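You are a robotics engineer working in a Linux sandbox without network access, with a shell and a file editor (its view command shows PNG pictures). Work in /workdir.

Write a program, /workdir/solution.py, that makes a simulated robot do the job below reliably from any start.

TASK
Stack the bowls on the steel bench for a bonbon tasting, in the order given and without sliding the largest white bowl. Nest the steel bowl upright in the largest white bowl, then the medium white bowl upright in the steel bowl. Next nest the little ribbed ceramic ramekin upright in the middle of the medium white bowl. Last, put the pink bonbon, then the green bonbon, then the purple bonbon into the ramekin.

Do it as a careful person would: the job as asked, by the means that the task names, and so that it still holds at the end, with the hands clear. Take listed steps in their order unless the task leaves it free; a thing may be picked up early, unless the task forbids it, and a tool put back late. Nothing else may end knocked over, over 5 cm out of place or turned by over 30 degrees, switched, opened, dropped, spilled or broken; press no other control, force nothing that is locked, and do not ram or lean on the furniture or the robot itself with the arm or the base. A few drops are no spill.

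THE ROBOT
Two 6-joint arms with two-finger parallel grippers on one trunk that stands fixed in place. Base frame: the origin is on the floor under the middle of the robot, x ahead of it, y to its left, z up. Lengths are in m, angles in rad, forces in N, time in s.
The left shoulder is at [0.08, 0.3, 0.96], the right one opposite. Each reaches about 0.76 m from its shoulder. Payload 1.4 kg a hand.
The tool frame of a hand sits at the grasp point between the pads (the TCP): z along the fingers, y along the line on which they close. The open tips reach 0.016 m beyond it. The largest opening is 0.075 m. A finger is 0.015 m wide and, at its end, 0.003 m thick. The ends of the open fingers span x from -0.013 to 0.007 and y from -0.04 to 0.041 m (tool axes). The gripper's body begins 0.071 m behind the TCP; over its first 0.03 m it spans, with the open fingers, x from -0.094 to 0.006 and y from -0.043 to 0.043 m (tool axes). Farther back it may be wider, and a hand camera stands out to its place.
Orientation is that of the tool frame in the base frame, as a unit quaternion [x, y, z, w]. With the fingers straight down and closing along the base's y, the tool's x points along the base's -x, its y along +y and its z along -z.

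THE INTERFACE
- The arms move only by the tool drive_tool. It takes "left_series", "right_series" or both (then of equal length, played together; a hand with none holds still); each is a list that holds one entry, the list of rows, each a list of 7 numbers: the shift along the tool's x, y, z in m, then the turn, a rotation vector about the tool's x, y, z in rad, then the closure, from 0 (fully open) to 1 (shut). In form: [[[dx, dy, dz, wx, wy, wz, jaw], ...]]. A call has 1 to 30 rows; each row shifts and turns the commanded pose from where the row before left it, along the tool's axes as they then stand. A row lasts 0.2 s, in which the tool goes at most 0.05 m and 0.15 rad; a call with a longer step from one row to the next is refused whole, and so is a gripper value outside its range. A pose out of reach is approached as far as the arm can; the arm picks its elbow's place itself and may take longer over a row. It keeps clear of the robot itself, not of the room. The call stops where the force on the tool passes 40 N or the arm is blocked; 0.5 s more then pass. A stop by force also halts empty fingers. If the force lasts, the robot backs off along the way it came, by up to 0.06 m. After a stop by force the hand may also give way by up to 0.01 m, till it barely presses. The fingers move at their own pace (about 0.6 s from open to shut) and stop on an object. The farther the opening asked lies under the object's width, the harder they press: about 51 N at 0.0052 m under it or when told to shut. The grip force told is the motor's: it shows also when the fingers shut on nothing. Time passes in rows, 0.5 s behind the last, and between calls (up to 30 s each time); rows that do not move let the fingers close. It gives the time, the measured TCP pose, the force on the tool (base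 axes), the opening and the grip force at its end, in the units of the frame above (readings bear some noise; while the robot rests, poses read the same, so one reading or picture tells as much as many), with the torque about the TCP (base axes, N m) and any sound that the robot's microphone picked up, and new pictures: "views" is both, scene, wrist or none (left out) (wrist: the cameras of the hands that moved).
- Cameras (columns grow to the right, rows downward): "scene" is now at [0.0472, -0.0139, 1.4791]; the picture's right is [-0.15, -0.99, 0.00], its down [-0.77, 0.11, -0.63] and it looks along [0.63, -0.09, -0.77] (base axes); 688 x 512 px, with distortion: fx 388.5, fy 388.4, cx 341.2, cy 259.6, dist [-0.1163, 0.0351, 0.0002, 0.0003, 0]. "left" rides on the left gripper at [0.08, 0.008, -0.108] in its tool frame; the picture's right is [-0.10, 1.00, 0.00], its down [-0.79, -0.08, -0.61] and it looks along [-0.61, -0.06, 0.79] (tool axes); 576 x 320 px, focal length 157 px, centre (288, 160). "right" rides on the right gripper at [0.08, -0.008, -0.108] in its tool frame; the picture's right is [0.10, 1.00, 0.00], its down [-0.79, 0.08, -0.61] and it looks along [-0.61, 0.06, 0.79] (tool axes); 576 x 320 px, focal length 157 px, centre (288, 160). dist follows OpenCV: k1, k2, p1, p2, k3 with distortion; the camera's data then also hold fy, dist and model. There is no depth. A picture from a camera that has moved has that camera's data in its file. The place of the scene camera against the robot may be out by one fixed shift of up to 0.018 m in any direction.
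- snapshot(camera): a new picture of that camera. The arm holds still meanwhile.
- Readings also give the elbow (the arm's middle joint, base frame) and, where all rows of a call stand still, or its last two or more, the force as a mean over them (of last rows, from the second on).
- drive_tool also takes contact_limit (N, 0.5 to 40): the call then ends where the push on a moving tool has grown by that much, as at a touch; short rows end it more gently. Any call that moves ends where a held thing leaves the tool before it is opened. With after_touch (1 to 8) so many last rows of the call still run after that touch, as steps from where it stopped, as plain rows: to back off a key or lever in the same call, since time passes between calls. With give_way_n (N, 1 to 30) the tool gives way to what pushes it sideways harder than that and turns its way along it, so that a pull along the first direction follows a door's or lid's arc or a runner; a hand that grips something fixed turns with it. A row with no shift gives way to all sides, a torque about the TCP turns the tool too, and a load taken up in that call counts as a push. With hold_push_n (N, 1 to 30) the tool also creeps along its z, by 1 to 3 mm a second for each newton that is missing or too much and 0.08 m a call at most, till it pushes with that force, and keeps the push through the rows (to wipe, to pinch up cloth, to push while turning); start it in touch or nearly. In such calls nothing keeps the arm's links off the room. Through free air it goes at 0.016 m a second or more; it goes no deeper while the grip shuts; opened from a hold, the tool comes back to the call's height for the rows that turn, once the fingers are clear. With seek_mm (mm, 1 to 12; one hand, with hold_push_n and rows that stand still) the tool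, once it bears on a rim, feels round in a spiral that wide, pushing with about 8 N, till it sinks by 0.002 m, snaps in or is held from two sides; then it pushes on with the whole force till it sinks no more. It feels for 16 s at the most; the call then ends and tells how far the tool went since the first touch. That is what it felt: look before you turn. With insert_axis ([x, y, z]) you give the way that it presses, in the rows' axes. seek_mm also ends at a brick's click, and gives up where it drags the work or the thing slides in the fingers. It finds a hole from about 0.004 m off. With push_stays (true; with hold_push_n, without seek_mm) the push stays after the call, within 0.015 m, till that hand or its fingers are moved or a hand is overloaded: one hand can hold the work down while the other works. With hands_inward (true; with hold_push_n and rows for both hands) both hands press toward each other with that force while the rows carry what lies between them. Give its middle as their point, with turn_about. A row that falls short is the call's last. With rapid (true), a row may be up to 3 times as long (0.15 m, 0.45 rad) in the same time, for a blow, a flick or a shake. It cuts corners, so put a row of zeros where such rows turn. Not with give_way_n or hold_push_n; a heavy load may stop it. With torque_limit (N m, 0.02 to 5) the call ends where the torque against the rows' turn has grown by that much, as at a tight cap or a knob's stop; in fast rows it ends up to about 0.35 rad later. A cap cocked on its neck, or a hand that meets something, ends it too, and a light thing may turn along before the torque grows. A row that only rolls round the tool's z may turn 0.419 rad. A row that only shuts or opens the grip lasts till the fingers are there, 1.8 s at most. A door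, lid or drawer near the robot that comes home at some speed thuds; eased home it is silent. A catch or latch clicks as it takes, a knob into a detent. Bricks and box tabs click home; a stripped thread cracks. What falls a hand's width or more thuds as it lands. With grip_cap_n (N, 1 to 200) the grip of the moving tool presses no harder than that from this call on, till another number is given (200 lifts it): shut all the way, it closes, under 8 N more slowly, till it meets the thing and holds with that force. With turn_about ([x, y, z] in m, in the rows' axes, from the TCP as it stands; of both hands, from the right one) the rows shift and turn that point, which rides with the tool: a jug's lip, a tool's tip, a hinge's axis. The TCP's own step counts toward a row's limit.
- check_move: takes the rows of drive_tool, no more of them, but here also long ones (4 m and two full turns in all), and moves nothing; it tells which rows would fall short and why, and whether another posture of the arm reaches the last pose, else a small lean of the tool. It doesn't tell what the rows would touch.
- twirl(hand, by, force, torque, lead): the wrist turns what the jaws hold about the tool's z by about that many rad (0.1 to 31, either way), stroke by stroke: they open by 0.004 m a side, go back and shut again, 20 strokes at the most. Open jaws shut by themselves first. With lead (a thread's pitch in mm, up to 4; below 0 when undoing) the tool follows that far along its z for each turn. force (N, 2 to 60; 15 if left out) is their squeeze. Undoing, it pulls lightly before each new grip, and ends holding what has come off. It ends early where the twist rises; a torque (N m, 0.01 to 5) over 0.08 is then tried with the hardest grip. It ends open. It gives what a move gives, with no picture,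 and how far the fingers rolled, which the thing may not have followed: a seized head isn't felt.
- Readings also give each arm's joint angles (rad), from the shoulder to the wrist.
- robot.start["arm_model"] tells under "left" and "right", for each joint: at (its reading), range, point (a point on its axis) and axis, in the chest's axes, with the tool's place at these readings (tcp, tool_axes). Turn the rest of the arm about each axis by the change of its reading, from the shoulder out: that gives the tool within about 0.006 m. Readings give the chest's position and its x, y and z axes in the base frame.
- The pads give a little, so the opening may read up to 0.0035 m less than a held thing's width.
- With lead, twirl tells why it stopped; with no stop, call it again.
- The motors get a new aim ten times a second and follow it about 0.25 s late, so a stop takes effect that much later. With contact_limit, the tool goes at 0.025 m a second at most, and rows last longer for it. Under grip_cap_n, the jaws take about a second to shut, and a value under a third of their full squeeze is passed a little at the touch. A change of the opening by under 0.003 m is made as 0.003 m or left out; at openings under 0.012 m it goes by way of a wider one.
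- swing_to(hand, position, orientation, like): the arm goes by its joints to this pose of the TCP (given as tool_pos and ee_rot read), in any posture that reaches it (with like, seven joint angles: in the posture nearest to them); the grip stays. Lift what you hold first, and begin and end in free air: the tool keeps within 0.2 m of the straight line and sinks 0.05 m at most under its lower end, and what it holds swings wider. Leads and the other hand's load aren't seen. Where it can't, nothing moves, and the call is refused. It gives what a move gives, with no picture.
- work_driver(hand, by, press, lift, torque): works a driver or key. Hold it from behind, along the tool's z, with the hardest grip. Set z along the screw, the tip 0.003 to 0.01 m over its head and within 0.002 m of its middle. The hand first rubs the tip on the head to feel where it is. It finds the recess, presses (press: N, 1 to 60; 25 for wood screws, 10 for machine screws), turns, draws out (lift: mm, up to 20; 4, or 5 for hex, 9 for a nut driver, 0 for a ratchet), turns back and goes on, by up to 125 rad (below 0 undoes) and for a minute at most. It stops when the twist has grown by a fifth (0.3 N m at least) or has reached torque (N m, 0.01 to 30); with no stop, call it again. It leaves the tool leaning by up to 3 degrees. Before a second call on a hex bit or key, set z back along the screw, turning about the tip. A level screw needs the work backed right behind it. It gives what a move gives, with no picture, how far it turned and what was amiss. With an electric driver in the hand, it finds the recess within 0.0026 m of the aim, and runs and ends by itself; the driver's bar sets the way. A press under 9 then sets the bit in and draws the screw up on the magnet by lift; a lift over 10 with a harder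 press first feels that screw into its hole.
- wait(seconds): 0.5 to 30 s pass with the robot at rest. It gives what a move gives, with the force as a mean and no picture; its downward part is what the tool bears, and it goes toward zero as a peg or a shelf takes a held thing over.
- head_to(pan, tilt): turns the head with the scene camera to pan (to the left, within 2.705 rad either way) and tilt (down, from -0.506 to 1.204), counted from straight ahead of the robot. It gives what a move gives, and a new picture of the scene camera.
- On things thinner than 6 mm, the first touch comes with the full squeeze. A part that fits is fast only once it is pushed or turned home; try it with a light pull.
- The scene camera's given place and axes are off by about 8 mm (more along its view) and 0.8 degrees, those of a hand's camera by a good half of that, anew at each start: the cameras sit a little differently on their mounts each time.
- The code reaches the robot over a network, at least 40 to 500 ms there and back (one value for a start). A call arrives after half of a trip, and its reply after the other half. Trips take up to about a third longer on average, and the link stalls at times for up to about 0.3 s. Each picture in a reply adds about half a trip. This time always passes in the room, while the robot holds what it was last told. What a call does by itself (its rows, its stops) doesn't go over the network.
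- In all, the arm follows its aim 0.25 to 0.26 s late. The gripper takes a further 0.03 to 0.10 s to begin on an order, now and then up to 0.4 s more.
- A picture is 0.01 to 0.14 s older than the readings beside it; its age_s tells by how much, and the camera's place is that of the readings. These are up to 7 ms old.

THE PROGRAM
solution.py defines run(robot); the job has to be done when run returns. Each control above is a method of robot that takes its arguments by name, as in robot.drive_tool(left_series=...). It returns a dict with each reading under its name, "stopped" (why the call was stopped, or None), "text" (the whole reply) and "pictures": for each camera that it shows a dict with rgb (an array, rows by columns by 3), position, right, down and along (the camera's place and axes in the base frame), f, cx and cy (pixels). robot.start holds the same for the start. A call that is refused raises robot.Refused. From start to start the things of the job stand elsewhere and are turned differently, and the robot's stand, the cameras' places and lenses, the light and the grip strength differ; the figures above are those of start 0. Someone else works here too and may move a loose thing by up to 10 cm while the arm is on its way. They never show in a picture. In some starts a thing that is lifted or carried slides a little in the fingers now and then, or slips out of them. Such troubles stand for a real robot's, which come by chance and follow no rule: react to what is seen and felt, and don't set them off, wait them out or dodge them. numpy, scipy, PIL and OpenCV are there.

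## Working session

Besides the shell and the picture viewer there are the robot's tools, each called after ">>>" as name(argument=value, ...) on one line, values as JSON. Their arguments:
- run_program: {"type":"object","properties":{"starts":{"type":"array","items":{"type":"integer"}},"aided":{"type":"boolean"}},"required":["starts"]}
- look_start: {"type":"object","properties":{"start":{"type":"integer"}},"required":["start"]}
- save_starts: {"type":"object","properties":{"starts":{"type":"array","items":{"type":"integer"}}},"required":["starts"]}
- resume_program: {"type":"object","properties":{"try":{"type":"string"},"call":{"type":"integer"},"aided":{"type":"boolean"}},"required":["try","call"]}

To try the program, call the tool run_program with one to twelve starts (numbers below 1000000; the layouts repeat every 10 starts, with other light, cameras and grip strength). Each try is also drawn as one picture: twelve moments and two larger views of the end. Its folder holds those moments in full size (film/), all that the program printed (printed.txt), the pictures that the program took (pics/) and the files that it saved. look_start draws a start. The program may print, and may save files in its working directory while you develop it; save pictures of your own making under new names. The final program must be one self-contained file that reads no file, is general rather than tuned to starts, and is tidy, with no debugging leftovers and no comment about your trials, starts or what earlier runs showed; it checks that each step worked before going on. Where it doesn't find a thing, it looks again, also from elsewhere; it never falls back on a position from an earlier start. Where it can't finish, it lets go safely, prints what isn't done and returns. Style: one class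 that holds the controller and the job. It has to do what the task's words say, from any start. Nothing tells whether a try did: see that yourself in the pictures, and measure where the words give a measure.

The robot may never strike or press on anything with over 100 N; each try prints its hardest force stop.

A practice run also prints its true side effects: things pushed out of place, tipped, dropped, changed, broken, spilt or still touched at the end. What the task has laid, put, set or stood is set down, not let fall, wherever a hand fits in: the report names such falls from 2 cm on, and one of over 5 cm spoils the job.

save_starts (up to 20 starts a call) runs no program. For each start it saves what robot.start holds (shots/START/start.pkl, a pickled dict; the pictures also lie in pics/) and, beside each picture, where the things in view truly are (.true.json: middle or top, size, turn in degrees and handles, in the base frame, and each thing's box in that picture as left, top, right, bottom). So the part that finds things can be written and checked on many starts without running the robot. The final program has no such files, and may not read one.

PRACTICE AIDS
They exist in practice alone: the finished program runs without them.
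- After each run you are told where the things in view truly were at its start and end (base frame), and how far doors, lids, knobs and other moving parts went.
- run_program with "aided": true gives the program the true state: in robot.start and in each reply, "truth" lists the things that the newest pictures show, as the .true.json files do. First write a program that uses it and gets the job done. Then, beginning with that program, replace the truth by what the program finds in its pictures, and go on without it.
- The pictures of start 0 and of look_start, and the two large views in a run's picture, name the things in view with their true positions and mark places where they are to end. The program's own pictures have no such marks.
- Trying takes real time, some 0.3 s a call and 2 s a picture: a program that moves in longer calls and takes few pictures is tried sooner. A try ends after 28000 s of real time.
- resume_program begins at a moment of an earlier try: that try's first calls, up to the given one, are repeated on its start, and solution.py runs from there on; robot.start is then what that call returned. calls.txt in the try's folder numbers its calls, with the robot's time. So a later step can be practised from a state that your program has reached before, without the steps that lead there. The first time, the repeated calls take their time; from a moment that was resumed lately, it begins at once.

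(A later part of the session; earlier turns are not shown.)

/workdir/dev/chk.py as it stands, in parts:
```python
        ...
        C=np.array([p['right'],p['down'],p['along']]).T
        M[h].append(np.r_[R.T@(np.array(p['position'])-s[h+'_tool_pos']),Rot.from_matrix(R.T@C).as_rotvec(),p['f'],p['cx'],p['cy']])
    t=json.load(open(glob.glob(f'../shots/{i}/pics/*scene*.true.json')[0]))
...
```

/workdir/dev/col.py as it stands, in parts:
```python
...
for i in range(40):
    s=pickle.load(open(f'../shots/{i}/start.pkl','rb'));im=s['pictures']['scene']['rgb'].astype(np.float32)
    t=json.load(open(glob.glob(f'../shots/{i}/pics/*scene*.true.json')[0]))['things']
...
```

View /tmp/a.png

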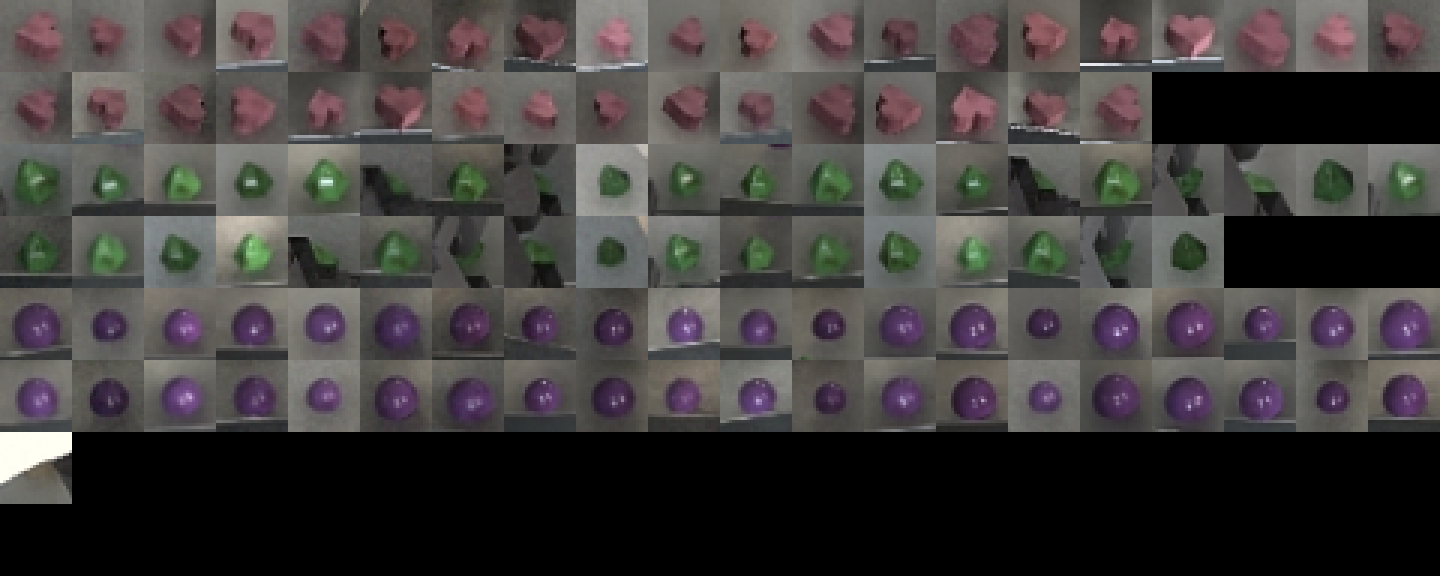

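```bash
mkdir -p /workdir/dev/src; cd /workdir/dev/src; cat > a_head.py <<'E'
"""Nests a steel bowl, a white bowl and a ramekin in a large bowl, then lays three bonbons in the ramekin.

One Kalman filter holds the places of the things together with the errors of the arms and cameras; each look fits the
things' outlines to the pictures. Grips are planned on a height map of the bench, and the soft joints are servoed to
their aims with their friction and load allowed for.
"""
from types import SimpleNamespace

import cv2
import numpy as np
from scipy.ndimage import maximum_filter, maximum_filter1d
from scipy.spatial.transform import Rotation

X, Y, Z = np.eye(3)
ZERO = np.zeros(3)
MM = 0.001
BENCH = 0.9
SIDE = {'left': 1, 'right': -1}

# The arm: link lengths, the TCP in the last joint's axes, the joint ranges used and each joint's dead band.
UPPER_ARM, FOREARM, WRIST, ELBOW_OFFSET = 0.264, 0.2523, 0.074, 0.24
TCP = np.array([0.044, 0, 0.1663])
LIMITS = np.array([[-2.4, 2.4], [-1.45, 1.98], [ELBOW_OFFSET + 0.3, 2.95], [-1.46, 1.46], [0.12, 3.02], [-1.98, 1.98]])
DEAD_BAND = np.array([4, 12, 8, 5, 4, 4]) * 0.001

# The hand, in tool axes: the lowest corner of a slanted finger and the edges that the hand's camera sees of one finger.
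WIDEST = 0.075
CORNER = np.array([0.007, 0, 0.016])
FINGER_EDGES = (
    np.array([(6, 1.4, 10.3), (6.3, 6.1, -15.2), (5.8, 15.5, -36.1), (6.6, 21.2, -52.2)]) * MM,
    np.array([(-10.6, 0, 12.3), (-27.8, 0, -12.3), (-46.7, 0, -41.5)]) * MM,
)


def shape(profile, wall=0, floor=0, seat=0, bite=0, hue=None):
    """A round thing: its outer (radius, height) from the top down, and for a bowl the thickness of wall and floor,
    its height over the foot of the bowl it nests in and how deep the fingers take its rim, all given in mm."""
    profile = np.array(profile) * MM
    return SimpleNamespace(profile=profile, radius=profile[:, 0].max(), height=profile[0, 1], foot=profile[-1, 0],
                           wall=wall * MM, floor=floor * MM, seat=seat * MM, bite=bite * MM, hue=hue)


LARGE, STEEL, MEDIUM, RAMEKIN = BOWLS = 'large white bowl', 'steel bowl', 'medium white bowl', 'ramekin'
PINK, GREEN, PURPLE = BONBONS = 'pink bonbon', 'green bonbon', 'purple bonbon'
SHAPES = {
    LARGE: shape([(99.6, 86), (95.3, 64.5), (89.5, 43), (84.6, 30.1), (73.5, 17.2), (60.7, 6.9), (52, 0)], 3, 6),
    STEEL: shape([(85, 75), (80.4, 57), (75.8, 38), (71.6, 26.6), (62.2, 15.2), (46.2, 6.1), (42, 0)], 2, 4, 7, 17),
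    MEDIUM: shape([(74.8, 71.5), (71.9, 53.2), (67.5, 35.5), (63.6, 24.8), (54.6, 14.2), (40, 5.7), (37, 0)],
                  3, 5, 5, 16),
    RAMEKIN: shape([(45, 46), (44, 20), (43, 0)], 4, 6, 11, 15),
    PINK: shape([(13.5, 15), (14.5, 12), (14.5, 0)], seat=6, hue=349),
    GREEN: shape([(2, 24), (14.5, 6), (14.5, 0)], seat=6, hue=110),
    PURPLE: shape([(4, 19), (10, 15.5), (14, 10), (15.5, 4), (15.5, 0)], seat=6, hue=281),
}
STEPS = (STEEL, LARGE), (MEDIUM, STEEL), (RAMEKIN, MEDIUM), (PINK, RAMEKIN), (GREEN, RAMEKIN), (PURPLE, RAMEKIN)


# Geometry. Poses are 4 x 4 matrices; these functions also take stacks of them.

def unit(v):
    return v / np.maximum(np.linalg.norm(v, axis=-1, keepdims=True), 1e-12)


def rigid(turn=ZERO, shift=ZERO):
    """The pose with this rotation vector and this origin."""
    turn, shift = np.broadcast_arrays(np.asarray(turn, float), np.asarray(shift, float))
    pose = np.zeros(turn.shape[:-1] + (4, 4))
    pose[..., :3, :3] = Rotation.from_rotvec(turn.reshape(-1, 3).copy()).as_matrix().reshape(turn.shape + (3,))
    pose[..., :3, 3] = shift
    pose[..., 3, 3] = 1
    return pose


def along(axis, amount):
    return np.multiply.outer(amount, axis)


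def from_axes(x, y, z, origin):
    pose = np.eye(4)
    pose[:3] = np.array([x, y, z, origin], float).T
    pose[:3, :3] = Rotation.from_matrix(pose[:3, :3]).as_matrix()
    return pose


def inverse(pose):
    result = np.swapaxes(pose, -1, -2).copy()
    result[..., :3, 3] = -(result[..., :3, :3] @ pose[..., :3, 3:])[..., 0]
    result[..., 3, :3] = 0
    return result


def apply(pose, points):
    return points @ np.swapaxes(pose[..., :3, :3], -1, -2) + pose[..., None, :3, 3]


def turned(pose, turn, pivot):
    """The pose after a turn about a point, both in base axes."""
    return rigid(turn, pivot) @ rigid(shift=-pivot) @ pose


def difference(a, b):
    """The turn and the shift that lead from pose a to pose b, in a's axes."""
    step = inverse(a) @ b
    return Rotation.from_matrix(step[:3, :3]).as_rotvec(), step[:3, 3]


def between(a, b, step=0.025):
    """Poses along the straight way from a to b, without a."""
    turn, shift = difference(a, b)
    count = int(max(np.linalg.norm(shift) / step, np.linalg.norm(turn) / 0.15)) + 1
    part = np.arange(1, count + 1) / count
    return a @ rigid(along(turn, part), along(shift, part))


def ring(radius, height, angles):
    radius, height, angles = np.broadcast_arrays(radius, height, angles)
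    return np.stack([radius * np.cos(angles), radius * np.sin(angles), height], -1)


def circle(count):
    return np.arange(count) * 2 * np.pi / count


# The arm and the hand.

def arm_base(hand):
    return np.array([0.06, 0.3 * SIDE[hand], 0.96])


def arm_frames(hand, q):
    """The frames of shoulder, elbow, wrist, last joint and TCP at these joint angles."""
    side = SIDE[hand]
    yaw, lift, bend, pitch, swivel, roll = np.moveaxis(q, -1, 0)
    shoulder = rigid(along(Z, -side * yaw), arm_base(hand)) @ rigid(along(Y, lift), 0.02 * X)
    elbow = shoulder @ rigid(along(Y, bend - ELBOW_OFFSET), UPPER_ARM * Z)
    wrist = elbow @ rigid(along(Y, pitch + ELBOW_OFFSET), FOREARM * Z)
    last = wrist @ rigid(along(X, side * (np.pi / 2 - swivel)), WRIST * Z) @ rigid(along(Z, -side * roll))
    return shoulder, elbow, wrist, last, last @ rigid(shift=TCP)


def arm_joints(hand, pose):
    """The joint angles for a TCP pose; out of reach, the elbow's angle comes out below its range."""
    side, axes = SIDE[hand], pose[..., :3, :3]
    last = pose[..., :3, 3] - axes @ TCP - arm_base(hand)
    yaw = np.arctan2(last[..., 1], last[..., 0])
    cos, sin = np.cos(yaw)[..., None], np.sin(yaw)[..., None]
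    ahead = cos * axes[..., 0, :] + sin * axes[..., 1, :]
    across = cos * axes[..., 1, :] - sin * axes[..., 0, :]
    lean = (np.arctan2(ahead[..., 2], axes[..., 2, 2]) + 1) % (2 * np.pi) - 1
    out = np.hypot(last[..., 0], last[..., 1]) - WRIST * np.sin(lean) - 0.02
    up = last[..., 2] - WRIST * np.cos(lean)
    stretch = (out ** 2 + up ** 2 - UPPER_ARM ** 2 - FOREARM ** 2) / (2 * UPPER_ARM * FOREARM)
    bend = np.where(stretch > 1, 1 - stretch, np.arccos(np.clip(stretch, -1, 1)))
    lift = np.arctan2(out, up) - np.arctan2(FOREARM * np.sin(bend), UPPER_ARM + FOREARM * np.cos(bend))
    swivel = np.pi / 2 + side * np.arcsin(np.clip(across[..., 2], -1, 1))
    roll = -side * np.arctan2(across[..., 0], across[..., 1])
    return np.stack([-side * yaw, lift, bend + ELBOW_OFFSET, lean - lift - bend - ELBOW_OFFSET, swivel, roll], -1)


def pointing(position, heading, pitch):
    """A TCP pose whose fingers lean out from straight down by pitch, toward this heading, and close level."""
    return rigid(heading * Z, position) @ rigid((np.pi - pitch) * Y)


def finger_points(opening):
    """Points on the faces of both fingers, closest together near the tips."""
    z = np.array([16, 12, 8, 4, 0, -4, -8, -12, -16, -21, -26, -31, -36, -42, -48, -55, -62, -71]) * MM
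    thickness = np.interp(-z, np.array([-16, 15, 36, 52]) * MM, np.array([2.5, 6, 15.5, 21]) * MM)
    width = 0.015 + 0.68 * (CORNER[2] - z)
    faces = (0, 0), (0, 0.5), (0, 1), (0.2, 1), (0.5, 0), (0.5, 1), (1, 0), (1, 0.5)
    one = np.vstack([np.c_[CORNER[0] - a * width, opening / 2 + b * thickness, z] for a, b in faces])
    return np.vstack([one, one * [1, -1, 1]])


def housing_points(hand):
    """Points around the underside of the gripper's body and around its camera, with some room to spare."""
    body = [(x, y, z) for x in (0.01, -0.04) for y in np.linspace(-0.05, 0.05, 7) for z in (-0.07, -0.087, -0.104)]
    camera = np.array([0.087, 0.009 * SIDE[hand], -0.117])
    stalk = np.linspace([-0.015, 0, -0.125], camera, 12)
    ball = np.vstack([ring(np.cos(a), np.sin(a), circle(8)) for a in np.linspace(-1.2, 1.2, 5)])
    return np.vstack([body, camera + 0.023 * ball, (stalk[:, None] + ring(0.01, [0.008, -0.008] * 2, circle(4))).reshape(-1, 3)])


# The things.

def skin(thing):
    """Points on a thing's outside."""
    count = 12 if thing.hue else 36
    return np.vstack([ring(radius, height, circle(count)) for radius, height in thing.profile])


def outline(thing, eye, step):
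    """Points and tangents of a bowl's rim and silhouette as seen from the eye, all in the bowl's axes."""
    profile, facing = thing.profile, np.arctan2(eye[1], eye[0])
    slope = np.diff(profile[:, 0]) / np.diff(profile[:, 1])
    grazing = np.arccos(np.clip((profile[:-1, 0] + slope * (eye[2] - profile[:-1, 1])) / np.hypot(*eye[:2]), -1, 1))
    from_above = eye[2] > thing.height + 0.004
    angles = np.linspace(-1, 1, 61) * (np.pi if from_above else grazing[0])
    inner_edge = np.clip(2 * np.cos(angles) + 0.5, 0, 1) * from_above
    curves = [ring(thing.radius - thing.wall * inner_edge, thing.height, facing + angles)]
    corners = np.array([(angle, *profile[i + end]) for i, angle in enumerate(grazing) for end in (0, 1)])
    corners = corners[:np.argmax(np.r_[corners[:, 0], 0] == 0) + 1]
    if len(corners) > 1:
        place = np.linspace(0, len(corners) - 1, 8 * len(corners))
        angle, radius, height = (np.interp(place, np.arange(len(corners)), column) for column in corners.T)
        curves += [ring(radius, height, facing + sense * angle) for sense in (1, -1)]
    points, tangents = sample(curves, step)
    clear_of_shadow = points[:, 2] > 0.009
    return points[clear_of_shadow], tangents[clear_of_shadow]


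def sample(curves, step):
    """Evenly spaced points on some polylines, and the tangents there."""
    points, tangents = [], []
    for curve in curves:
        length = np.r_[0, np.cumsum(np.linalg.norm(np.diff(curve, axis=0), axis=1))]
        place = np.arange(step / 2, length[-1], step)
        behind, here, ahead = (np.stack([np.interp(place + shift, length, column) for column in curve.T], -1)
                               for shift in (-MM, 0, MM))
        points.append(here)
        tangents.append(unit(ahead - behind))
    return np.vstack(points), np.vstack(tangents)


def behind_wall(thing, points, eye):
    """Which points a bowl hides from the eye, all in the bowl's axes."""
    sight = unit(eye - points)
    nearest = -((points - Z * thing.height / 2) * sight).sum(1)
    reach = np.maximum(nearest[:, None] + np.linspace(-1.15, 1.15, 40) * thing.radius, 0)
    ray = points[:, None] + np.minimum(reach, np.linalg.norm(eye - points, axis=1)[:, None])[..., None] * sight[:, None]
    wall = np.interp(ray[..., 2], thing.profile[::-1, 1], thing.profile[::-1, 0], left=0)
    inside = np.hypot(ray[..., 0], ray[..., 1]) < wall
    below_rim = ray[:, 1:, 2] + ray[:, :-1, 2] < 2 * thing.height + 0.002
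    return ((inside[:, 1:] != inside[:, :-1]) & below_rim).any(1)


def top_heights(thing, margin):
    """The height of a thing's upper surface at each mm from its axis, widened by the margin."""
    radius, (outer, height) = np.arange(0, thing.radius + margin + 2 * MM, MM), thing.profile.T
    if thing.hue:
        top = np.interp(radius, outer[:-1], height[:-1])
    else:
        top = np.maximum(np.interp(radius, outer[::-1] - thing.wall, height[::-1]), thing.floor)
    top[radius > thing.radius] = -1
    return maximum_filter1d(top, 2 * round(margin / MM) + 1)


# The pictures.

def make_view(camera, picture):
    """A picture with its lens, its gradients, its hues and the distance to the nearest edge of each direction."""
    rgb = picture['rgb'].astype(np.float32)
    soft = cv2.GaussianBlur(16 * np.sqrt(rgb + 8), (0, 0), 0.8)
    dx, dy = cv2.Sobel(soft, -1, 1, 0) / 8, cv2.Sobel(soft, -1, 0, 1) / 8
    xx, yy, xy = (dx * dx).mean(-1), (dy * dy).mean(-1), (dx * dy).mean(-1)
    strength, normal = np.sqrt(xx + yy), np.arctan2(2 * xy, xx - yy) / 2
    grain = max(np.percentile(strength, 30), 0.25)
    edges = cv2.Canny(*((40 * strength * part(normal)).astype(np.int16) for part in (np.cos, np.sin)),
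                      80 * grain, 160 * grain, L2gradient=True) > 0
    distance = [cv2.distanceTransform((~edges | (np.abs(np.sin(normal - angle)) > 0.34)).astype(np.uint8),
                                      cv2.DIST_L2, 3) for angle in circle(12) / 2]
    grey = rgb.mean(-1)
    light = (grey >= np.percentile(grey, 50)) & (rgb.max(-1) < 250)
    white = np.median(rgb[light] / grey[light][:, None], axis=0) if light.any() else np.ones(3, np.float32)
    return SimpleNamespace(
        camera=camera, size=np.array(rgb.shape[1::-1]), dx=dx, dy=dy, grain=grain, distance=np.array(distance),
        hsv=cv2.cvtColor(cv2.GaussianBlur(rgb, (0, 0), 0.7) / white / 255, cv2.COLOR_RGB2HSV),
        focal=np.array([picture['f'], picture.get('fy', picture['f'])]),
        centre=np.array([picture['cx'], picture['cy']]), dist=np.array(picture.get('dist', np.zeros(5)), float))


def camera_pose(picture):
    return from_axes(picture['right'], picture['down'], picture['along'], picture['position'])


def to_pixels(view, points):
    flat = points[..., :2] / np.maximum(points[..., 2:], MM)
    square = np.minimum(flat[..., :1] ** 2 + flat[..., 1:] ** 2, 3)
    return flat * (1 + view.dist[0] * square + view.dist[1] * square ** 2) * view.focal + view.centre


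def to_ray(view, pixel):
    flat = cv2.undistortPoints(((pixel - view.centre) / view.focal).reshape(1, 1, 2), np.eye(3), view.dist)
    return np.r_[flat.ravel(), 1]


def edge_distance(view, pixels, normals):
    """How far each pixel lies from an edge with about this normal."""
    direction = np.rint(np.arctan2(normals[..., 1], normals[..., 0]) * 12 / np.pi).astype(int) % 12
    index = np.clip(np.rint(pixels).astype(int), 0, view.size - 1)
    return view.distance[direction, index[..., 1], index[..., 0]]


def nearest_edges(view, pixels, normals, reach):
    """For each pixel the offset along its normal to the best edge within reach, and that edge's clarity (0 to 1)."""
    offsets = np.arange(-reach, reach + 0.1, 0.5)
    line = (pixels[:, None] + offsets[:, None] * normals[:, None]).astype(np.float32)
    dx, dy = (cv2.remap(image, line[..., 0], line[..., 1], cv2.INTER_CUBIC) for image in (view.dx, view.dy))
    nx, ny = normals.T[:, :, None, None]
    across, lengthwise = (np.sqrt((part ** 2).mean(-1)) for part in (dx * nx + dy * ny, dx * ny - dy * nx))
    before, here, after = across[:, :-2], across[:, 1:-1], across[:, 2:]
    clarity = np.maximum(across - 1.5 * lengthwise - view.grain, 0)[:, 1:-1] * (here >= np.maximum(before, after))
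    best = np.arange(len(pixels)), np.argmax(np.sqrt(clarity) * np.exp(-(offsets[1:-1] / reach) ** 2 * 2), axis=1)
    fine = 0.25 * (before - after)[best] / np.minimum((before + after - 2 * here)[best], -1e-6)
    return offsets[1:-1][best[1]] + np.clip(fine, -0.5, 0.5), clarity[best] / (clarity[best] + 3 * view.grain)


def patch(pixels):
    """The middle and the area of the hull of some pixels."""
    moments = cv2.moments(cv2.convexHull(pixels.astype(np.float32)))
    if moments['m00'] < 1:
        return pixels.mean(0), 1.0
    return np.array([moments['m10'], moments['m01']]) / moments['m00'], moments['m00']


def blobs(view, hue, spread=22):
    """The patches of about this hue, each with its middle, area and saturation."""
    hues, saturation, value = np.moveaxis(view.hsv, -1, 0)
    mask = (np.abs((hues - hue + 180) % 360 - 180) < spread) & (saturation > 0.19) & (saturation * value > 0.025)
    mask = cv2.morphologyEx(mask.astype(np.uint8), cv2.MORPH_OPEN, np.ones((3, 3), np.uint8))
    count, labels, boxes, _ = cv2.connectedComponentsWithStats(mask)
    found = []
    for label in range(1, count):
        left, top, width, height, size = boxes[label]
        if size >= 12:
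            box = np.s_[top:top + height, left:left + width]
            own = labels[box] == label
            middle, area = patch(np.argwhere(own)[:, ::-1] + [left, top])
            found.append(SimpleNamespace(middle=middle, area=area + 1.7 * area ** 0.5,
                                         saturation=np.median(saturation[box][own])))
    return found

E
cat > b_see.py <<'E'

class Setback(Exception):
    """A step did not go as planned."""


class BowlStacker:
    """Holds what is known of the robot and the bench, drives the arms and does the job."""

    def __init__(self, robot):
        self.robot = robot
        names = ['scene', *SHAPES] + [hand + part for hand in SIDE for part in ('', ' joints', ' camera')]
        self.slot = {name: slice(6 * i, 6 * i + 6) for i, name in enumerate(names)}
        self.state = np.zeros(6 * len(names))
        self.covariance = np.zeros((len(self.state),) * 2)
        self.frames = {}
        self.strays = []
        self.arms = {hand: SimpleNamespace(q=None, command=None, bias=np.zeros(6), sense=np.zeros(6), closure=0.0,
                                           opening=WIDEST, parked=False, calibrated=False) for hand in SIDE}
        self.read(robot.start)
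        self.attach('scene', None, camera_pose(robot.start['pictures']['scene']))
        self.doubt('scene', 0.009, 0.009)
        for hand in SIDE:
            tool = arm_frames(hand, self.arms[hand].q)[-1]
            self.attach(hand + ' camera', hand, inverse(tool) @ camera_pose(robot.start['pictures'][hand]))
            self.doubt(hand + ' camera', 0.005, 0.003)
            self.doubt_arm(hand)

    # What is known: each frame hangs on a parent, with a small correction that is part of the filter's state.

    def attach(self, name, parent, before, after=np.eye(4)):
        self.frames[name] = SimpleNamespace(parent=parent, before=before, after=after)
        slot = self.slot[name]
        self.state[slot] = self.covariance[slot] = self.covariance[:, slot] = 0

    def doubt(self, name, turn, shift):
        """Adds this much uncertainty to a frame."""
        slot = self.slot[name]
        self.covariance[slot, slot] += np.diag(np.r_[turn * np.ones(3), shift * np.ones(3)] ** 2)

    def doubt_arm(self, hand):
        """The joints may be off by some degrees, but so that the TCP is off by millimetres only."""
        self.doubt(hand + ' joints', 0.04, 0.04)
        self.doubt(hand, 0.015, 0.01)
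        q = arm_joints(hand, pointing([0.55, 0.2 * SIDE[hand], 1.0], 0, 0.8))
        slope = self.derivative(lambda state: self.hand_pose(hand, q, state)[..., :3, 3], self.state)[1]
        self.covariance = self.solve(slope / 0.01, np.zeros(3))[1]

    def hand_pose(self, hand, q, state):
        error = state[..., self.slot[hand]]
        return arm_frames(hand, q + state[..., self.slot[hand + ' joints']])[-1] @ rigid(error[..., :3], error[..., 3:])

    def pose(self, name, state=None):
        """The true pose of a hand, a camera or a thing (at the middle of its foot)."""
        state = self.state if state is None else state
        if name is None:
            return np.eye(4)
        if name in SIDE:
            return self.hand_pose(name, self.arms[name].q, state)
        frame, error = self.frames[name], state[..., self.slot[name]]
        return self.pose(frame.parent, state) @ frame.before @ rigid(error[..., :3], error[..., 3:]) @ frame.after

    def place_of(self, name):
        return self.pose(name)[:3, 3]

    def known(self, names=SHAPES):
        return [name for name in names if name in self.frames]

    def forget(self, name):
        for other in self.known():
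            if other in self.frames and self.frames[other].parent == name:
                self.forget(other)
        self.frames.pop(name, None)

    def stand(self, name, x, y, spread=0.01):
        """Notes that a thing stands on the bench."""
        self.attach(name, None, rigid(shift=[x, y, BENCH]))
        self.doubt(name, 0.002, np.array([spread, spread, 0.0003]))

    @staticmethod
    def derivative(function, state):
        """A function's value and its slope along each entry of the state."""
        values = function(state + np.vstack([np.zeros(len(state)), 1e-5 * np.eye(len(state))]))
        return values[0], np.moveaxis(values[1:] - values[0], 0, -1) / 1e-5

    def root(self):
        values, vectors = np.linalg.eigh(self.covariance)
        return vectors * np.sqrt(np.maximum(values, 0))

    def solve(self, slope, misfit):
        """The state and its covariance after measurements of unit variance."""
        root = self.root()
        scaled = slope @ root
        gain = root @ np.linalg.inv(np.eye(len(root)) + scaled.T @ scaled)
        return self.state + gain @ (scaled.T @ misfit), gain @ root.T

    def read(self, reply):
        for hand, arm in self.arms.items():
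            tool = rigid(Rotation.from_quat(reply[hand + '_ee_rot']).as_rotvec(), reply[hand + '_tool_pos'])
            q = arm_joints(hand, tool)
            if arm.q is not None:
                drift = np.minimum(0.3 * np.abs(q - arm.q), 0.002) + 0.012 * np.abs(q - arm.q)
                self.doubt(hand + ' joints', drift[:3], drift[3:])
                self.doubt(hand, 0.3 * drift.max(), 0.1 * drift.max())
            arm.q, arm.opening = q, reply[hand + '_opening']

    # Seeing.

    def project(self, view, name, points, state):
        return to_pixels(view, apply(inverse(self.pose(view.camera, state)) @ self.pose(name, state), points))

    def robot_balls(self, state):
        """Centres and radii of balls that cover the arms."""
        balls = []
        for hand, arm in self.arms.items():
            joints = [frame[:3, 3] for frame in arm_frames(hand, arm.q)[:4]]
            links = np.vstack([np.linspace(a, b, 8) for a, b in zip(joints, joints[1:])])
            motor = np.linspace([-0.044, 0, -0.11], -TCP, 4)
            plate = np.array([(x, y, -0.085) for x in np.linspace(-0.085, -0.01, 5) for y in (-0.035, 0, 0.035)])
            fingers = finger_points(arm.opening)
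            tool = self.pose(hand, state)
            for centres, radius in ((links, 0.05), (apply(tool, motor), 0.036), (apply(tool, plate), 0.02),
                                    (apply(tool, fingers), 0.002 + 0.08 * (CORNER[2] - fingers[:, 2]))):
                balls.append(np.c_[centres, radius * np.ones(len(centres))])
        return np.vstack(balls)

    def in_sight(self, view, name, points, state, balls):
        """Which of a frame's points lie within the picture, with no bowl and no part of the robot in front."""
        camera, points = self.pose(view.camera, state), apply(self.pose(name, state), points)
        eye, local = camera[:3, 3], apply(inverse(camera), points)
        pixels = to_pixels(view, local)
        seen = (local[:, 2] > 0.02) & (pixels > 4).all(1) & (pixels < view.size - 5).all(1)
        for bowl in self.known(BOWLS):
            if bowl != name:
                into_bowl = inverse(self.pose(bowl, state))
                seen &= ~behind_wall(SHAPES[bowl], apply(into_bowl, points), apply(into_bowl, eye[None])[0])
        if name not in SIDE:
            centres = balls[:, :3] - eye
            depth = unit(points - eye) @ centres.T
            covered = ((centres ** 2).sum(1) - depth ** 2 < balls[:, 3] ** 2) & (depth > 0)
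            seen &= ~(covered & (depth < np.linalg.norm(points - eye, axis=1)[:, None] + 0.004)).any(1)
        return seen

    def contours(self, views, names, state):
        """The stretches of outline that the views should show, of bowls and of a hand's own fingers."""
        found, balls = [], self.robot_balls(state)
        for view in views:
            for name in names:
                if name in BOWLS:
                    eye = (inverse(self.pose(name, state)) @ self.pose(view.camera, state))[:3, 3]
                    step = max(4 * np.linalg.norm(eye) / view.focal[0], 0.003)
                    points, tangents = outline(SHAPES[name], eye, step)
                elif view.camera == name + ' camera':
                    edges = [edge + Y * self.arms[name].opening / 2 for edge in FINGER_EDGES]
                    points, tangents = sample(edges + [edge * [1, -1, 1] for edge in edges], 0.003)
                else:
                    continue
                seen = self.in_sight(view, name, points, state, balls)
                if seen.sum() >= 6:
                    points, tangents = points[seen], tangents[seen]
                    pixels, ahead = (self.project(view, name, at, state) for at in (points, points + tangents * MM))
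                    found.append(SimpleNamespace(view=view, name=name, points=points, pixels=pixels,
                                                 normals=unit(ahead - pixels)[:, ::-1] * [1, -1]))
        return found

    def normal_slope(self, contour, state):
        """How a contour's pixels move along their normals as the state changes."""
        slope = self.derivative(lambda at: self.project(contour.view, contour.name, contour.points, at), state)[1]
        return np.einsum('nc,nck->nk', contour.normals, slope)

    def search(self, views, names):
        """The likely state whose outlines lie best on the pictures' edges, found by annealed sampling."""
        contours, root = self.contours(views, names, self.state), self.root()
        if not contours:
            return self.state
        slope = np.vstack([self.normal_slope(contour, self.state) for contour in contours]) @ root
        _, pixels, directions = np.linalg.svd(slope / 10, full_matrices=False)
        directions, pixels = directions[pixels > 0.7], pixels[pixels > 0.7]
        if not len(pixels):
            return self.state
        random = np.random.default_rng(0)
        draws = random.normal(size=(3000 if pixels[0] > 6 else 600, len(pixels))) * 1.2
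        draws[0] = 0
        for blur in np.geomspace(np.clip(pixels[0] / 3, 2, 6), 1.2, 12 if pixels[0] > 6 else 6):
            states = self.state + draws @ directions @ root.T
            score = -0.5 * (draws ** 2).sum(1)
            for contour in contours:
                at = self.project(contour.view, contour.name, contour.points[::2], states)
                gap = edge_distance(contour.view, at, contour.normals[::2])
                score += (1 / (1 + (gap / blur) ** 2)).sum(1)
            best = draws[np.argsort(-score)[:40]]
            jitter = np.minimum(blur / pixels, 0.6) * random.uniform(0.2, 1.5, (800, 1))
            draws = np.vstack([best, np.repeat(best, 20, axis=0) + random.normal(size=jitter.shape) * jitter])
        return self.state + best[0] @ directions @ root.T

    def sightings(self, views, names, state):
        """For each bonbon in plain sight, the patch of its colour that lies where it is expected, if there is one."""
        found, balls = [], self.robot_balls(state)
        for view in views:
            for name in set(names) & set(BONBONS):
                points = skin(SHAPES[name])
                if self.in_sight(view, name, points, state, balls).mean() < 0.9:
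                    continue
                middle, area = patch(self.project(view, name, points, state))
                slope = self.derivative(lambda at: self.project(view, name, points, at).mean(-2), state)[1]
                near = [blob for blob in blobs(view, SHAPES[name].hue) if 0.55 < blob.area / area < 1.7
                        and np.linalg.norm(blob.middle - middle) < 2 + area ** 0.5]
                misfit = min((blob.middle - middle for blob in near), key=np.linalg.norm, default=None)
                found.append(SimpleNamespace(name=name, misfit=misfit, slope=slope, noise=0.4 + 0.03 * area ** 0.5))
        return found

    def refine(self, views, names, state):
        """Pulls the outlines onto the nearest edges. Gives the state, its covariance and, for each thing in sight,
        how much of it the pictures bear out."""
        covariance = self.covariance
        for reach in (4, 3, 2.5, 2.5):
            slopes, misfits = [np.zeros((1, len(state)))], [np.zeros(1)]
            for contour in self.contours(views, names, state):
                offset, clarity = nearest_edges(contour.view, contour.pixels, contour.normals, reach)
                weight = np.sqrt(clarity / (1 + (3 * offset / reach) ** 2) / (1 + len(offset) / 25)) / 0.5
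                slopes.append(self.normal_slope(contour, state) * weight[:, None])
                misfits.append(offset * weight)
            for sighting in self.sightings(views, names, state):
                if sighting.misfit is not None:
                    slopes.append(sighting.slope / sighting.noise)
                    misfits.append(sighting.misfit / sighting.noise)
            slope = np.vstack(slopes)
            state, covariance = self.solve(slope, np.concatenate(misfits) + slope @ (state - self.state))
        hits = {}
        for contour in self.contours(views, names, state):
            hits.setdefault(contour.name, []).extend(edge_distance(contour.view, contour.pixels, contour.normals) < 1.2)
        for sighting in self.sightings(views, names, state):
            hit = sighting.misfit is not None and np.linalg.norm(sighting.misfit) < 4 * sighting.noise
            hits.setdefault(sighting.name, []).extend([hit] * 20)
        return state, covariance, {name: np.mean(hit) for name, hit in hits.items() if len(hit) >= 20}

    def fit(self, views, names):
        """Updates the state from the things that are about where they were expected. Gives for each thing in
        sight whether that is so."""
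        names, verdict = list(names), {}
        while True:
            state, covariance, support = self.refine(views, names, self.search(views, names))
            worst = min(support, key=support.get, default=None)
            if worst is None or support[worst] >= 0.5:
                self.state, self.covariance = state, covariance
                return verdict | dict.fromkeys(support, True)
            names.remove(worst)
            verdict[worst] = False

    def bench_point(self, view, pixel, height):
        camera = self.pose(view.camera)
        ray = camera[:3, :3] @ to_ray(view, pixel)
        return camera[:3, 3] + ray * (height - camera[2, 3]) / min(ray[2], -1e-6)

    @staticmethod
    def within_reach(points):
        span = np.min([np.linalg.norm(points[..., :2] - arm_base(hand)[:2], axis=-1) for hand in SIDE], axis=0)
        return (span < 0.8) & (points[..., 0] > 0.35)

    def gap_to_bowls(self, points, name):
        """How far a thing that stood at these points would be from the other bowls on the bench."""
        gaps = [np.linalg.norm(points[..., :2] - self.place_of(bowl)[:2], axis=-1) - SHAPES[bowl].radius
                for bowl in self.known(BOWLS) if bowl != name and self.frames[bowl].parent is None]
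        return np.min(gaps + [np.ones(points.shape[:-1])], axis=0) - SHAPES[name].radius

    def find_bowl(self, view, name):
        """Searches the bench for a bowl: first for its rim, then for its whole outline at the best places."""
        thing = SHAPES[name]
        grid = np.stack(np.meshgrid(np.arange(0.35, 0.9, 0.004), np.arange(-0.8, 0.8, 0.004), [BENCH]), -1)[:, :, 0]
        free = self.within_reach(grid) & (self.gap_to_bowls(grid, name) > -0.02)
        rims = grid[free][:, None] + ring(thing.radius - thing.wall / 2, thing.height, circle(40))
        pixels = to_pixels(view, apply(inverse(self.pose(view.camera)), rims))
        normals = (np.roll(pixels, 1, axis=1) - np.roll(pixels, -1, axis=1))[..., ::-1] * [1, -1]
        score = np.zeros(free.shape)
        score[free] = (1 / (1 + (edge_distance(view, pixels, normals) / 1.5) ** 2)).mean(1)
        peaks = (score == maximum_filter(score, 7)) & free
        best, best_support = None, 0.5
        for x, y, _ in grid[peaks][np.argsort(-score[peaks])[:4]]:
            self.stand(name, x, y)
            support = self.refine([view], [name], self.state)[2].get(name, 0)
            if support > best_support:
                best, best_support = (x, y), support
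        self.forget(name)
        if best:
            self.stand(name, *best)

    def bonbons_on_bench(self, view, hue, spread=22):
        """The patches of this hue that have a bonbon's size if they lie on the bench, each with its place there."""
        for blob in blobs(view, hue, spread):
            blob.place = self.bench_point(view, blob.middle, BENCH + 0.008)
            depth = apply(inverse(self.pose(view.camera)), blob.place[None])[0, 2]
            width = np.sqrt(4 * blob.area / np.pi) * depth / view.focal[0]
            if self.within_reach(blob.place) and 0.02 < width < 0.042:
                yield blob

    def find_bonbon(self, view, name):
        """Searches the bench for a bonbon of the right colour; deep red ones share the pink one's hue."""
        found = [blob for blob in self.bonbons_on_bench(view, SHAPES[name].hue)
                 if blob.saturation < 0.47 or name != PINK]
        if found:
            self.stand(name, *min(found, key=lambda blob: blob.place[0]).place[:2])

E
cd ..; cat > t_survey.py <<'E'
import os;os.environ['OMP_NUM_THREADS']='1';os.environ['OPENBLAS_NUM_THREADS']='1'
import pickle,json,glob,time,sys
exec(open('src/a_head.py').read()+open('src/b_see.py').read())
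np.set_printoptions(precision=3,suppress=True,linewidth=200)
def tname(o):
    n=o['name']
    if n=='mixing bowl': return LARGE if o['size'][0]>.19 else STEEL
    if o['centre'][0]>.77 and 'bonbon' in n: return None
    return {'weighing bowl':MEDIUM,'ramekin':RAMEKIN,'heart bonbon':PINK,'pointed bonbon':GREEN,'domed bonbon':PURPLE}.get(n)
if __name__=='__main__':
  for i in range(int(sys.argv[1]),int(sys.argv[2])):
    s=pickle.load(open(f'../shots/{i}/start.pkl','rb'));T={tname(o):o for o in json.load(open(glob.glob(f'../shots/{i}/pics/*scene*.true.json')[0]))['things']}
    b=BowlStacker(SimpleNamespace(start=s));t=time.time();v=make_view('scene',s['pictures']['scene'])
    for n in BOWLS: b.find_bowl(v,n)
    for n in BONBONS: b.find_bonbon(v,n)
    st,cv,sup=b.refine([v],b.known(),b.search([v],b.known()));b.state=st
    out=f'{i:2d} {time.time()-t:.1f}s g{v.grain:.2f}'
    for n in SHAPES:
        out+=f' | {n[:3]} '+(('%4.0f %4.0f'%tuple((b.place_of(n)[:2]-T[n]['centre'][:2])*1e3) if n in T else '   ?    ?')+' %.2f'%sup.get(n,-1) if n in b.frames else '   --- missing')
    print(out)
E
python t_survey.py 0 40
```

```text
 0 1.2s g0.69 | lar  -25   11 0.90 | ste  -27   11 0.90 | med  -25   11 0.94 | ram  239 -589 0.48 | pin  -26    9 1.00 | gre  -26   12 1.00 | pur  -26   11 1.00
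 1 1.0s g0.73 | lar  -12   20 0.94 | ste  -12   20 0.77 | med  -15   20 0.94 | ram -232 -150 0.64 | pin  -11   21 1.00 | gre  -14   18 1.00 | pur  -15   19 1.00
 2 1.1s g0.55 | lar   -4  -11 0.95 | ste   -9  -12 0.67 | med   -1  -12 0.90 | ram    1  -12 0.83 | pin    --- missing | gre   -1  -11 1.00 | pur   -4  -11 1.00
 3 1.0s g0.53 | lar    5    4 0.98 | ste    6    3 0.88 | med    5    5 0.96 | ram    --- missing | pin    4    0 1.00 | gre    4    4 1.00 | pur    2    4 1.00
 4 1.1s g0.53 | lar   -8   19 0.94 | ste  -10   21 0.86 | med   -8   20 0.96 | ram   -7   22 0.92 | pin  -10   22 1.00 | gre  -10   19 1.00 | pur  -10   19 1.00
 5 1.1s g0.81 | lar   -8  -11 0.95 | ste   -8  -10 0.85 | med   -8  -12 0.94 | ram   -8  -12 0.95 | pin  -10  -13 1.00 | gre    --- missing | pur  -10  -13 1.00
 6 1.1s g0.77 | lar   -3    7 0.94 | ste    5    7 0.71 | med  -11    8 0.94 | ram  205 -311 0.29 | pin    1    6 1.00 | gre  -11    3 1.00 | pur  -10    3 1.00
 7 1.1s g0.76 | lar   -8   17 0.93 | ste   -8   18 0.85 | med   -9   17 0.97 | ram    --- missing | pin  -11   16 1.00 | gre    --- missing | pur  -11   15 1.00
 8 1.2s g0.70 | lar   10   -2 0.96 | ste    6   -3 0.77 | med   13   -3 0.95 | ram   17   -2 0.62 | pin   12   -1 1.00 | gre    --- missing | pur   11   -1 1.00
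 9 1.1s g0.69 | lar    9    9 0.91 | ste    7   12 0.87 | med   10    9 0.92 | ram    --- missing | pin    9    8 1.00 | gre   10    9 1.00 | pur    8    8 1.00
10 1.1s g0.42 | lar   -3   11 0.98 | ste   -2   11 0.85 | med   -3   12 0.98 | ram    --- missing | pin   -2    9 1.00 | gre   -5   11 1.00 | pur   -6   11 1.00
11 1.1s g0.55 | lar   -9   15 0.96 | ste  -13   16 0.73 | med   -9   15 0.87 | ram -221 -557 0.50 | pin   -9   16 1.00 | gre   -9   13 1.00 | pur  -11   14 1.00
12 1.1s g0.51 | lar    3    9 0.94 | ste    3   10 0.75 | med    1   10 0.95 | ram    1    9 0.96 | pin    --- missing | gre   -0    8 1.00 | pur   -0    8 1.00
13 1.2s g0.49 | lar   -3   -4 0.95 | ste   -6   -4 0.89 | med   -1   -4 0.93 | ram    --- missing | pin   -6   -6 1.00 | gre   -1   -4 1.00 | pur   -3   -3 1.00
14 1.1s g0.45 | lar    6  -17 0.92 | ste    2  -18 0.86 | med    8  -16 0.97 | ram   19  -16 0.56 | pin    2  -12 1.00 | gre    7  -16 1.00 | pur    5  -16 1.00
15 1.2s g0.72 | lar    4   -9 0.95 | ste   -1   -8 0.88 | med    7   -8 0.98 | ram   10   -6 0.95 | pin   -2  -10 1.00 | gre    --- missing | pur    5   -6 1.00
16 1.2s g0.43 | lar   -4   11 0.96 | ste   -4   11 0.68 | med   -5   12 0.89 | ram -187 -574 0.57 | pin   -3   11 1.00 | gre   -6   10 1.00 | pur   -7    9 1.00
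17 1.1s g0.42 | lar   -0   10 0.97 | ste    1   13 0.84 | med   -5   11 0.94 | ram -299 -610 0.53 | pin    1    8 1.00 | gre  -19  -11 -1.00 | pur   -5    7 1.00
18 1.2s g0.46 | lar  -15    1 0.95 | ste  -15    1 0.86 | med  -18    3 0.95 | ram  -19    5 0.83 | pin  -10   -2 1.00 | gre    --- missing | pur  -20    2 1.00
19 1.1s g0.52 | lar  -15   -7 0.96 | ste  -13   -9 0.90 | med  -17   -7 0.97 | ram    --- missing | pin  -16  -10 1.00 | gre  -18   -7 1.00 | pur  -18   -8 1.00
20 1.3s g0.52 | lar   -7  -11 0.96 | ste  -10  -10 0.83 | med   -6  -13 0.89 | ram  255 -606 0.57 | pin   -9  -13 1.00 | gre   -6  -13 1.00 | pur   -8  -12 1.00
21 1.1s g0.83 | lar  -27   -8 0.95 | ste  -32   -8 0.80 | med  -25  -10 0.97 | ram    --- missing | pin  -28   -6 1.00 | gre  -25   -8 1.00 | pur  -27   -9 1.00
22 1.2s g0.50 | lar    8    7 0.99 | ste    4    8 0.65 | med   10    7 0.91 | ram   12    7 0.92 | pin  329  679 1.00 | gre   10    7 1.00 | pur    7    7 1.00
23 1.1s g0.77 | lar   -4    9 0.96 | ste   -1    6 0.86 | med   -5    9 0.99 | ram  212 -610 0.53 | pin   -4    5 1.00 | gre   -6    8 1.00 | pur   -6    8 1.00
24 1.1s g0.72 | lar   16   -5 0.92 | ste   17   -5 0.82 | med   16   -6 0.93 | ram   16   -6 0.86 | pin   14   -3 1.00 | gre   14   -7 1.00 | pur   15   -6 1.00
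25 1.1s g0.73 | lar    5  -11 0.92 | ste    3  -11 0.89 | med    6  -11 0.95 | ram    8  -11 0.94 | pin    1  -12 1.00 | gre    --- missing | pur    5  -10 1.00
26 1.2s g0.76 | lar  -22   -9 0.94 | ste  -25   -9 0.78 | med  -21  -10 0.96 | ram  245 -604 0.74 | pin  -23   -9 1.00 | gre  -21   -9 1.00 | pur  -23  -10 1.00
27 1.0s g0.45 | lar   -3    9 0.94 | ste   -2   11 0.89 | med   -4    9 0.94 | ram    --- missing | pin   -5    7 1.00 | gre    --- missing | pur   -6    8 1.00
28 1.1s g0.53 | lar   -8   -1 0.97 | ste   -9   -1 0.76 | med  -10   -1 0.97 | ram  -11   -0 0.75 | pin   -3   -3 1.00 | gre    --- missing | pur  -11   -2 1.00
29 1.1s g0.75 | lar  -11   -4 0.94 | ste  -15   -3 0.87 | med   -9   -5 0.94 | ram  296 -625 0.64 | pin  -13   -5 1.00 | gre   -9   -6 1.00 | pur  -12   -4 1.00
30 1.1s g0.67 | lar    1   13 0.97 | ste    8   10 0.85 | med   -4   13 0.95 | ram    --- missing | pin    4   10 1.00 | gre   -7   11 1.00 | pur   -5   11 1.00
31 1.1s g0.63 | lar   -5    2 0.95 | ste   -8    3 0.64 | med   -5    1 0.91 | ram    --- missing | pin   -5    4 1.00 | gre   -6    0 1.00 | pur   -6    1 1.00
32 1.1s g0.57 | lar  -13    6 0.96 | ste  -17    7 0.69 | med  -12    5 0.96 | ram  -11    6 0.95 | pin    --- missing | gre  -12    5 1.00 | pur  -14    5 1.00
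33 1.1s g0.41 | lar   -0   -4 0.91 | ste    5   -5 0.91 | med   -4   -3 0.95 | ram    --- missing | pin    3   -7 1.00 | gre   -6   -5 1.00 | pur   -6   -6 1.00
34 1.1s g0.66 | lar  -16   -9 0.89 | ste  -18   -9 0.82 | med  -16  -11 0.97 | ram  -15  -11 0.79 | pin  -18   -6 1.00 | gre  -17  -10 1.00 | pur  -17   -9 1.00
35 1.1s g0.41 | lar    9   -1 0.91 | ste   10   -1 0.89 | med    7   -1 0.95 | ram    7    0 0.84 | pin    7   -5 1.00 | gre    --- missing | pur    5   -3 1.00
36 1.2s g0.49 | lar   -5   11 0.93 | ste   -5   13 0.76 | med   -7   11 0.96 | ram -220 -239 0.51 | pin   -4   12 1.00 | gre   -7   10 1.00 | pur   -7    9 1.00
37 1.2s g0.48 | lar  -25    7 0.95 | ste  -27    8 0.91 | med  -25    7 0.96 | ram   64 -142 0.46 | pin  -29    7 1.00 | gre    --- missing | pur  -27    6 1.00
38 1.1s g0.66 | lar   -5    6 0.95 | ste   -8    6 0.78 | med   -3    7 0.98 | ram    --- missing | pin   -2    5 1.00 | gre    --- missing | pur   -5    8 1.00
39 1.1s g0.57 | lar  -18   -6 0.94 | ste  -23   -4 0.90 | med  -16   -6 0.95 | ram  -44 -664 0.53 | pin  -20   -7 1.00 | gre  -14   -6 1.00 | pur  -17   -6 1.00
```

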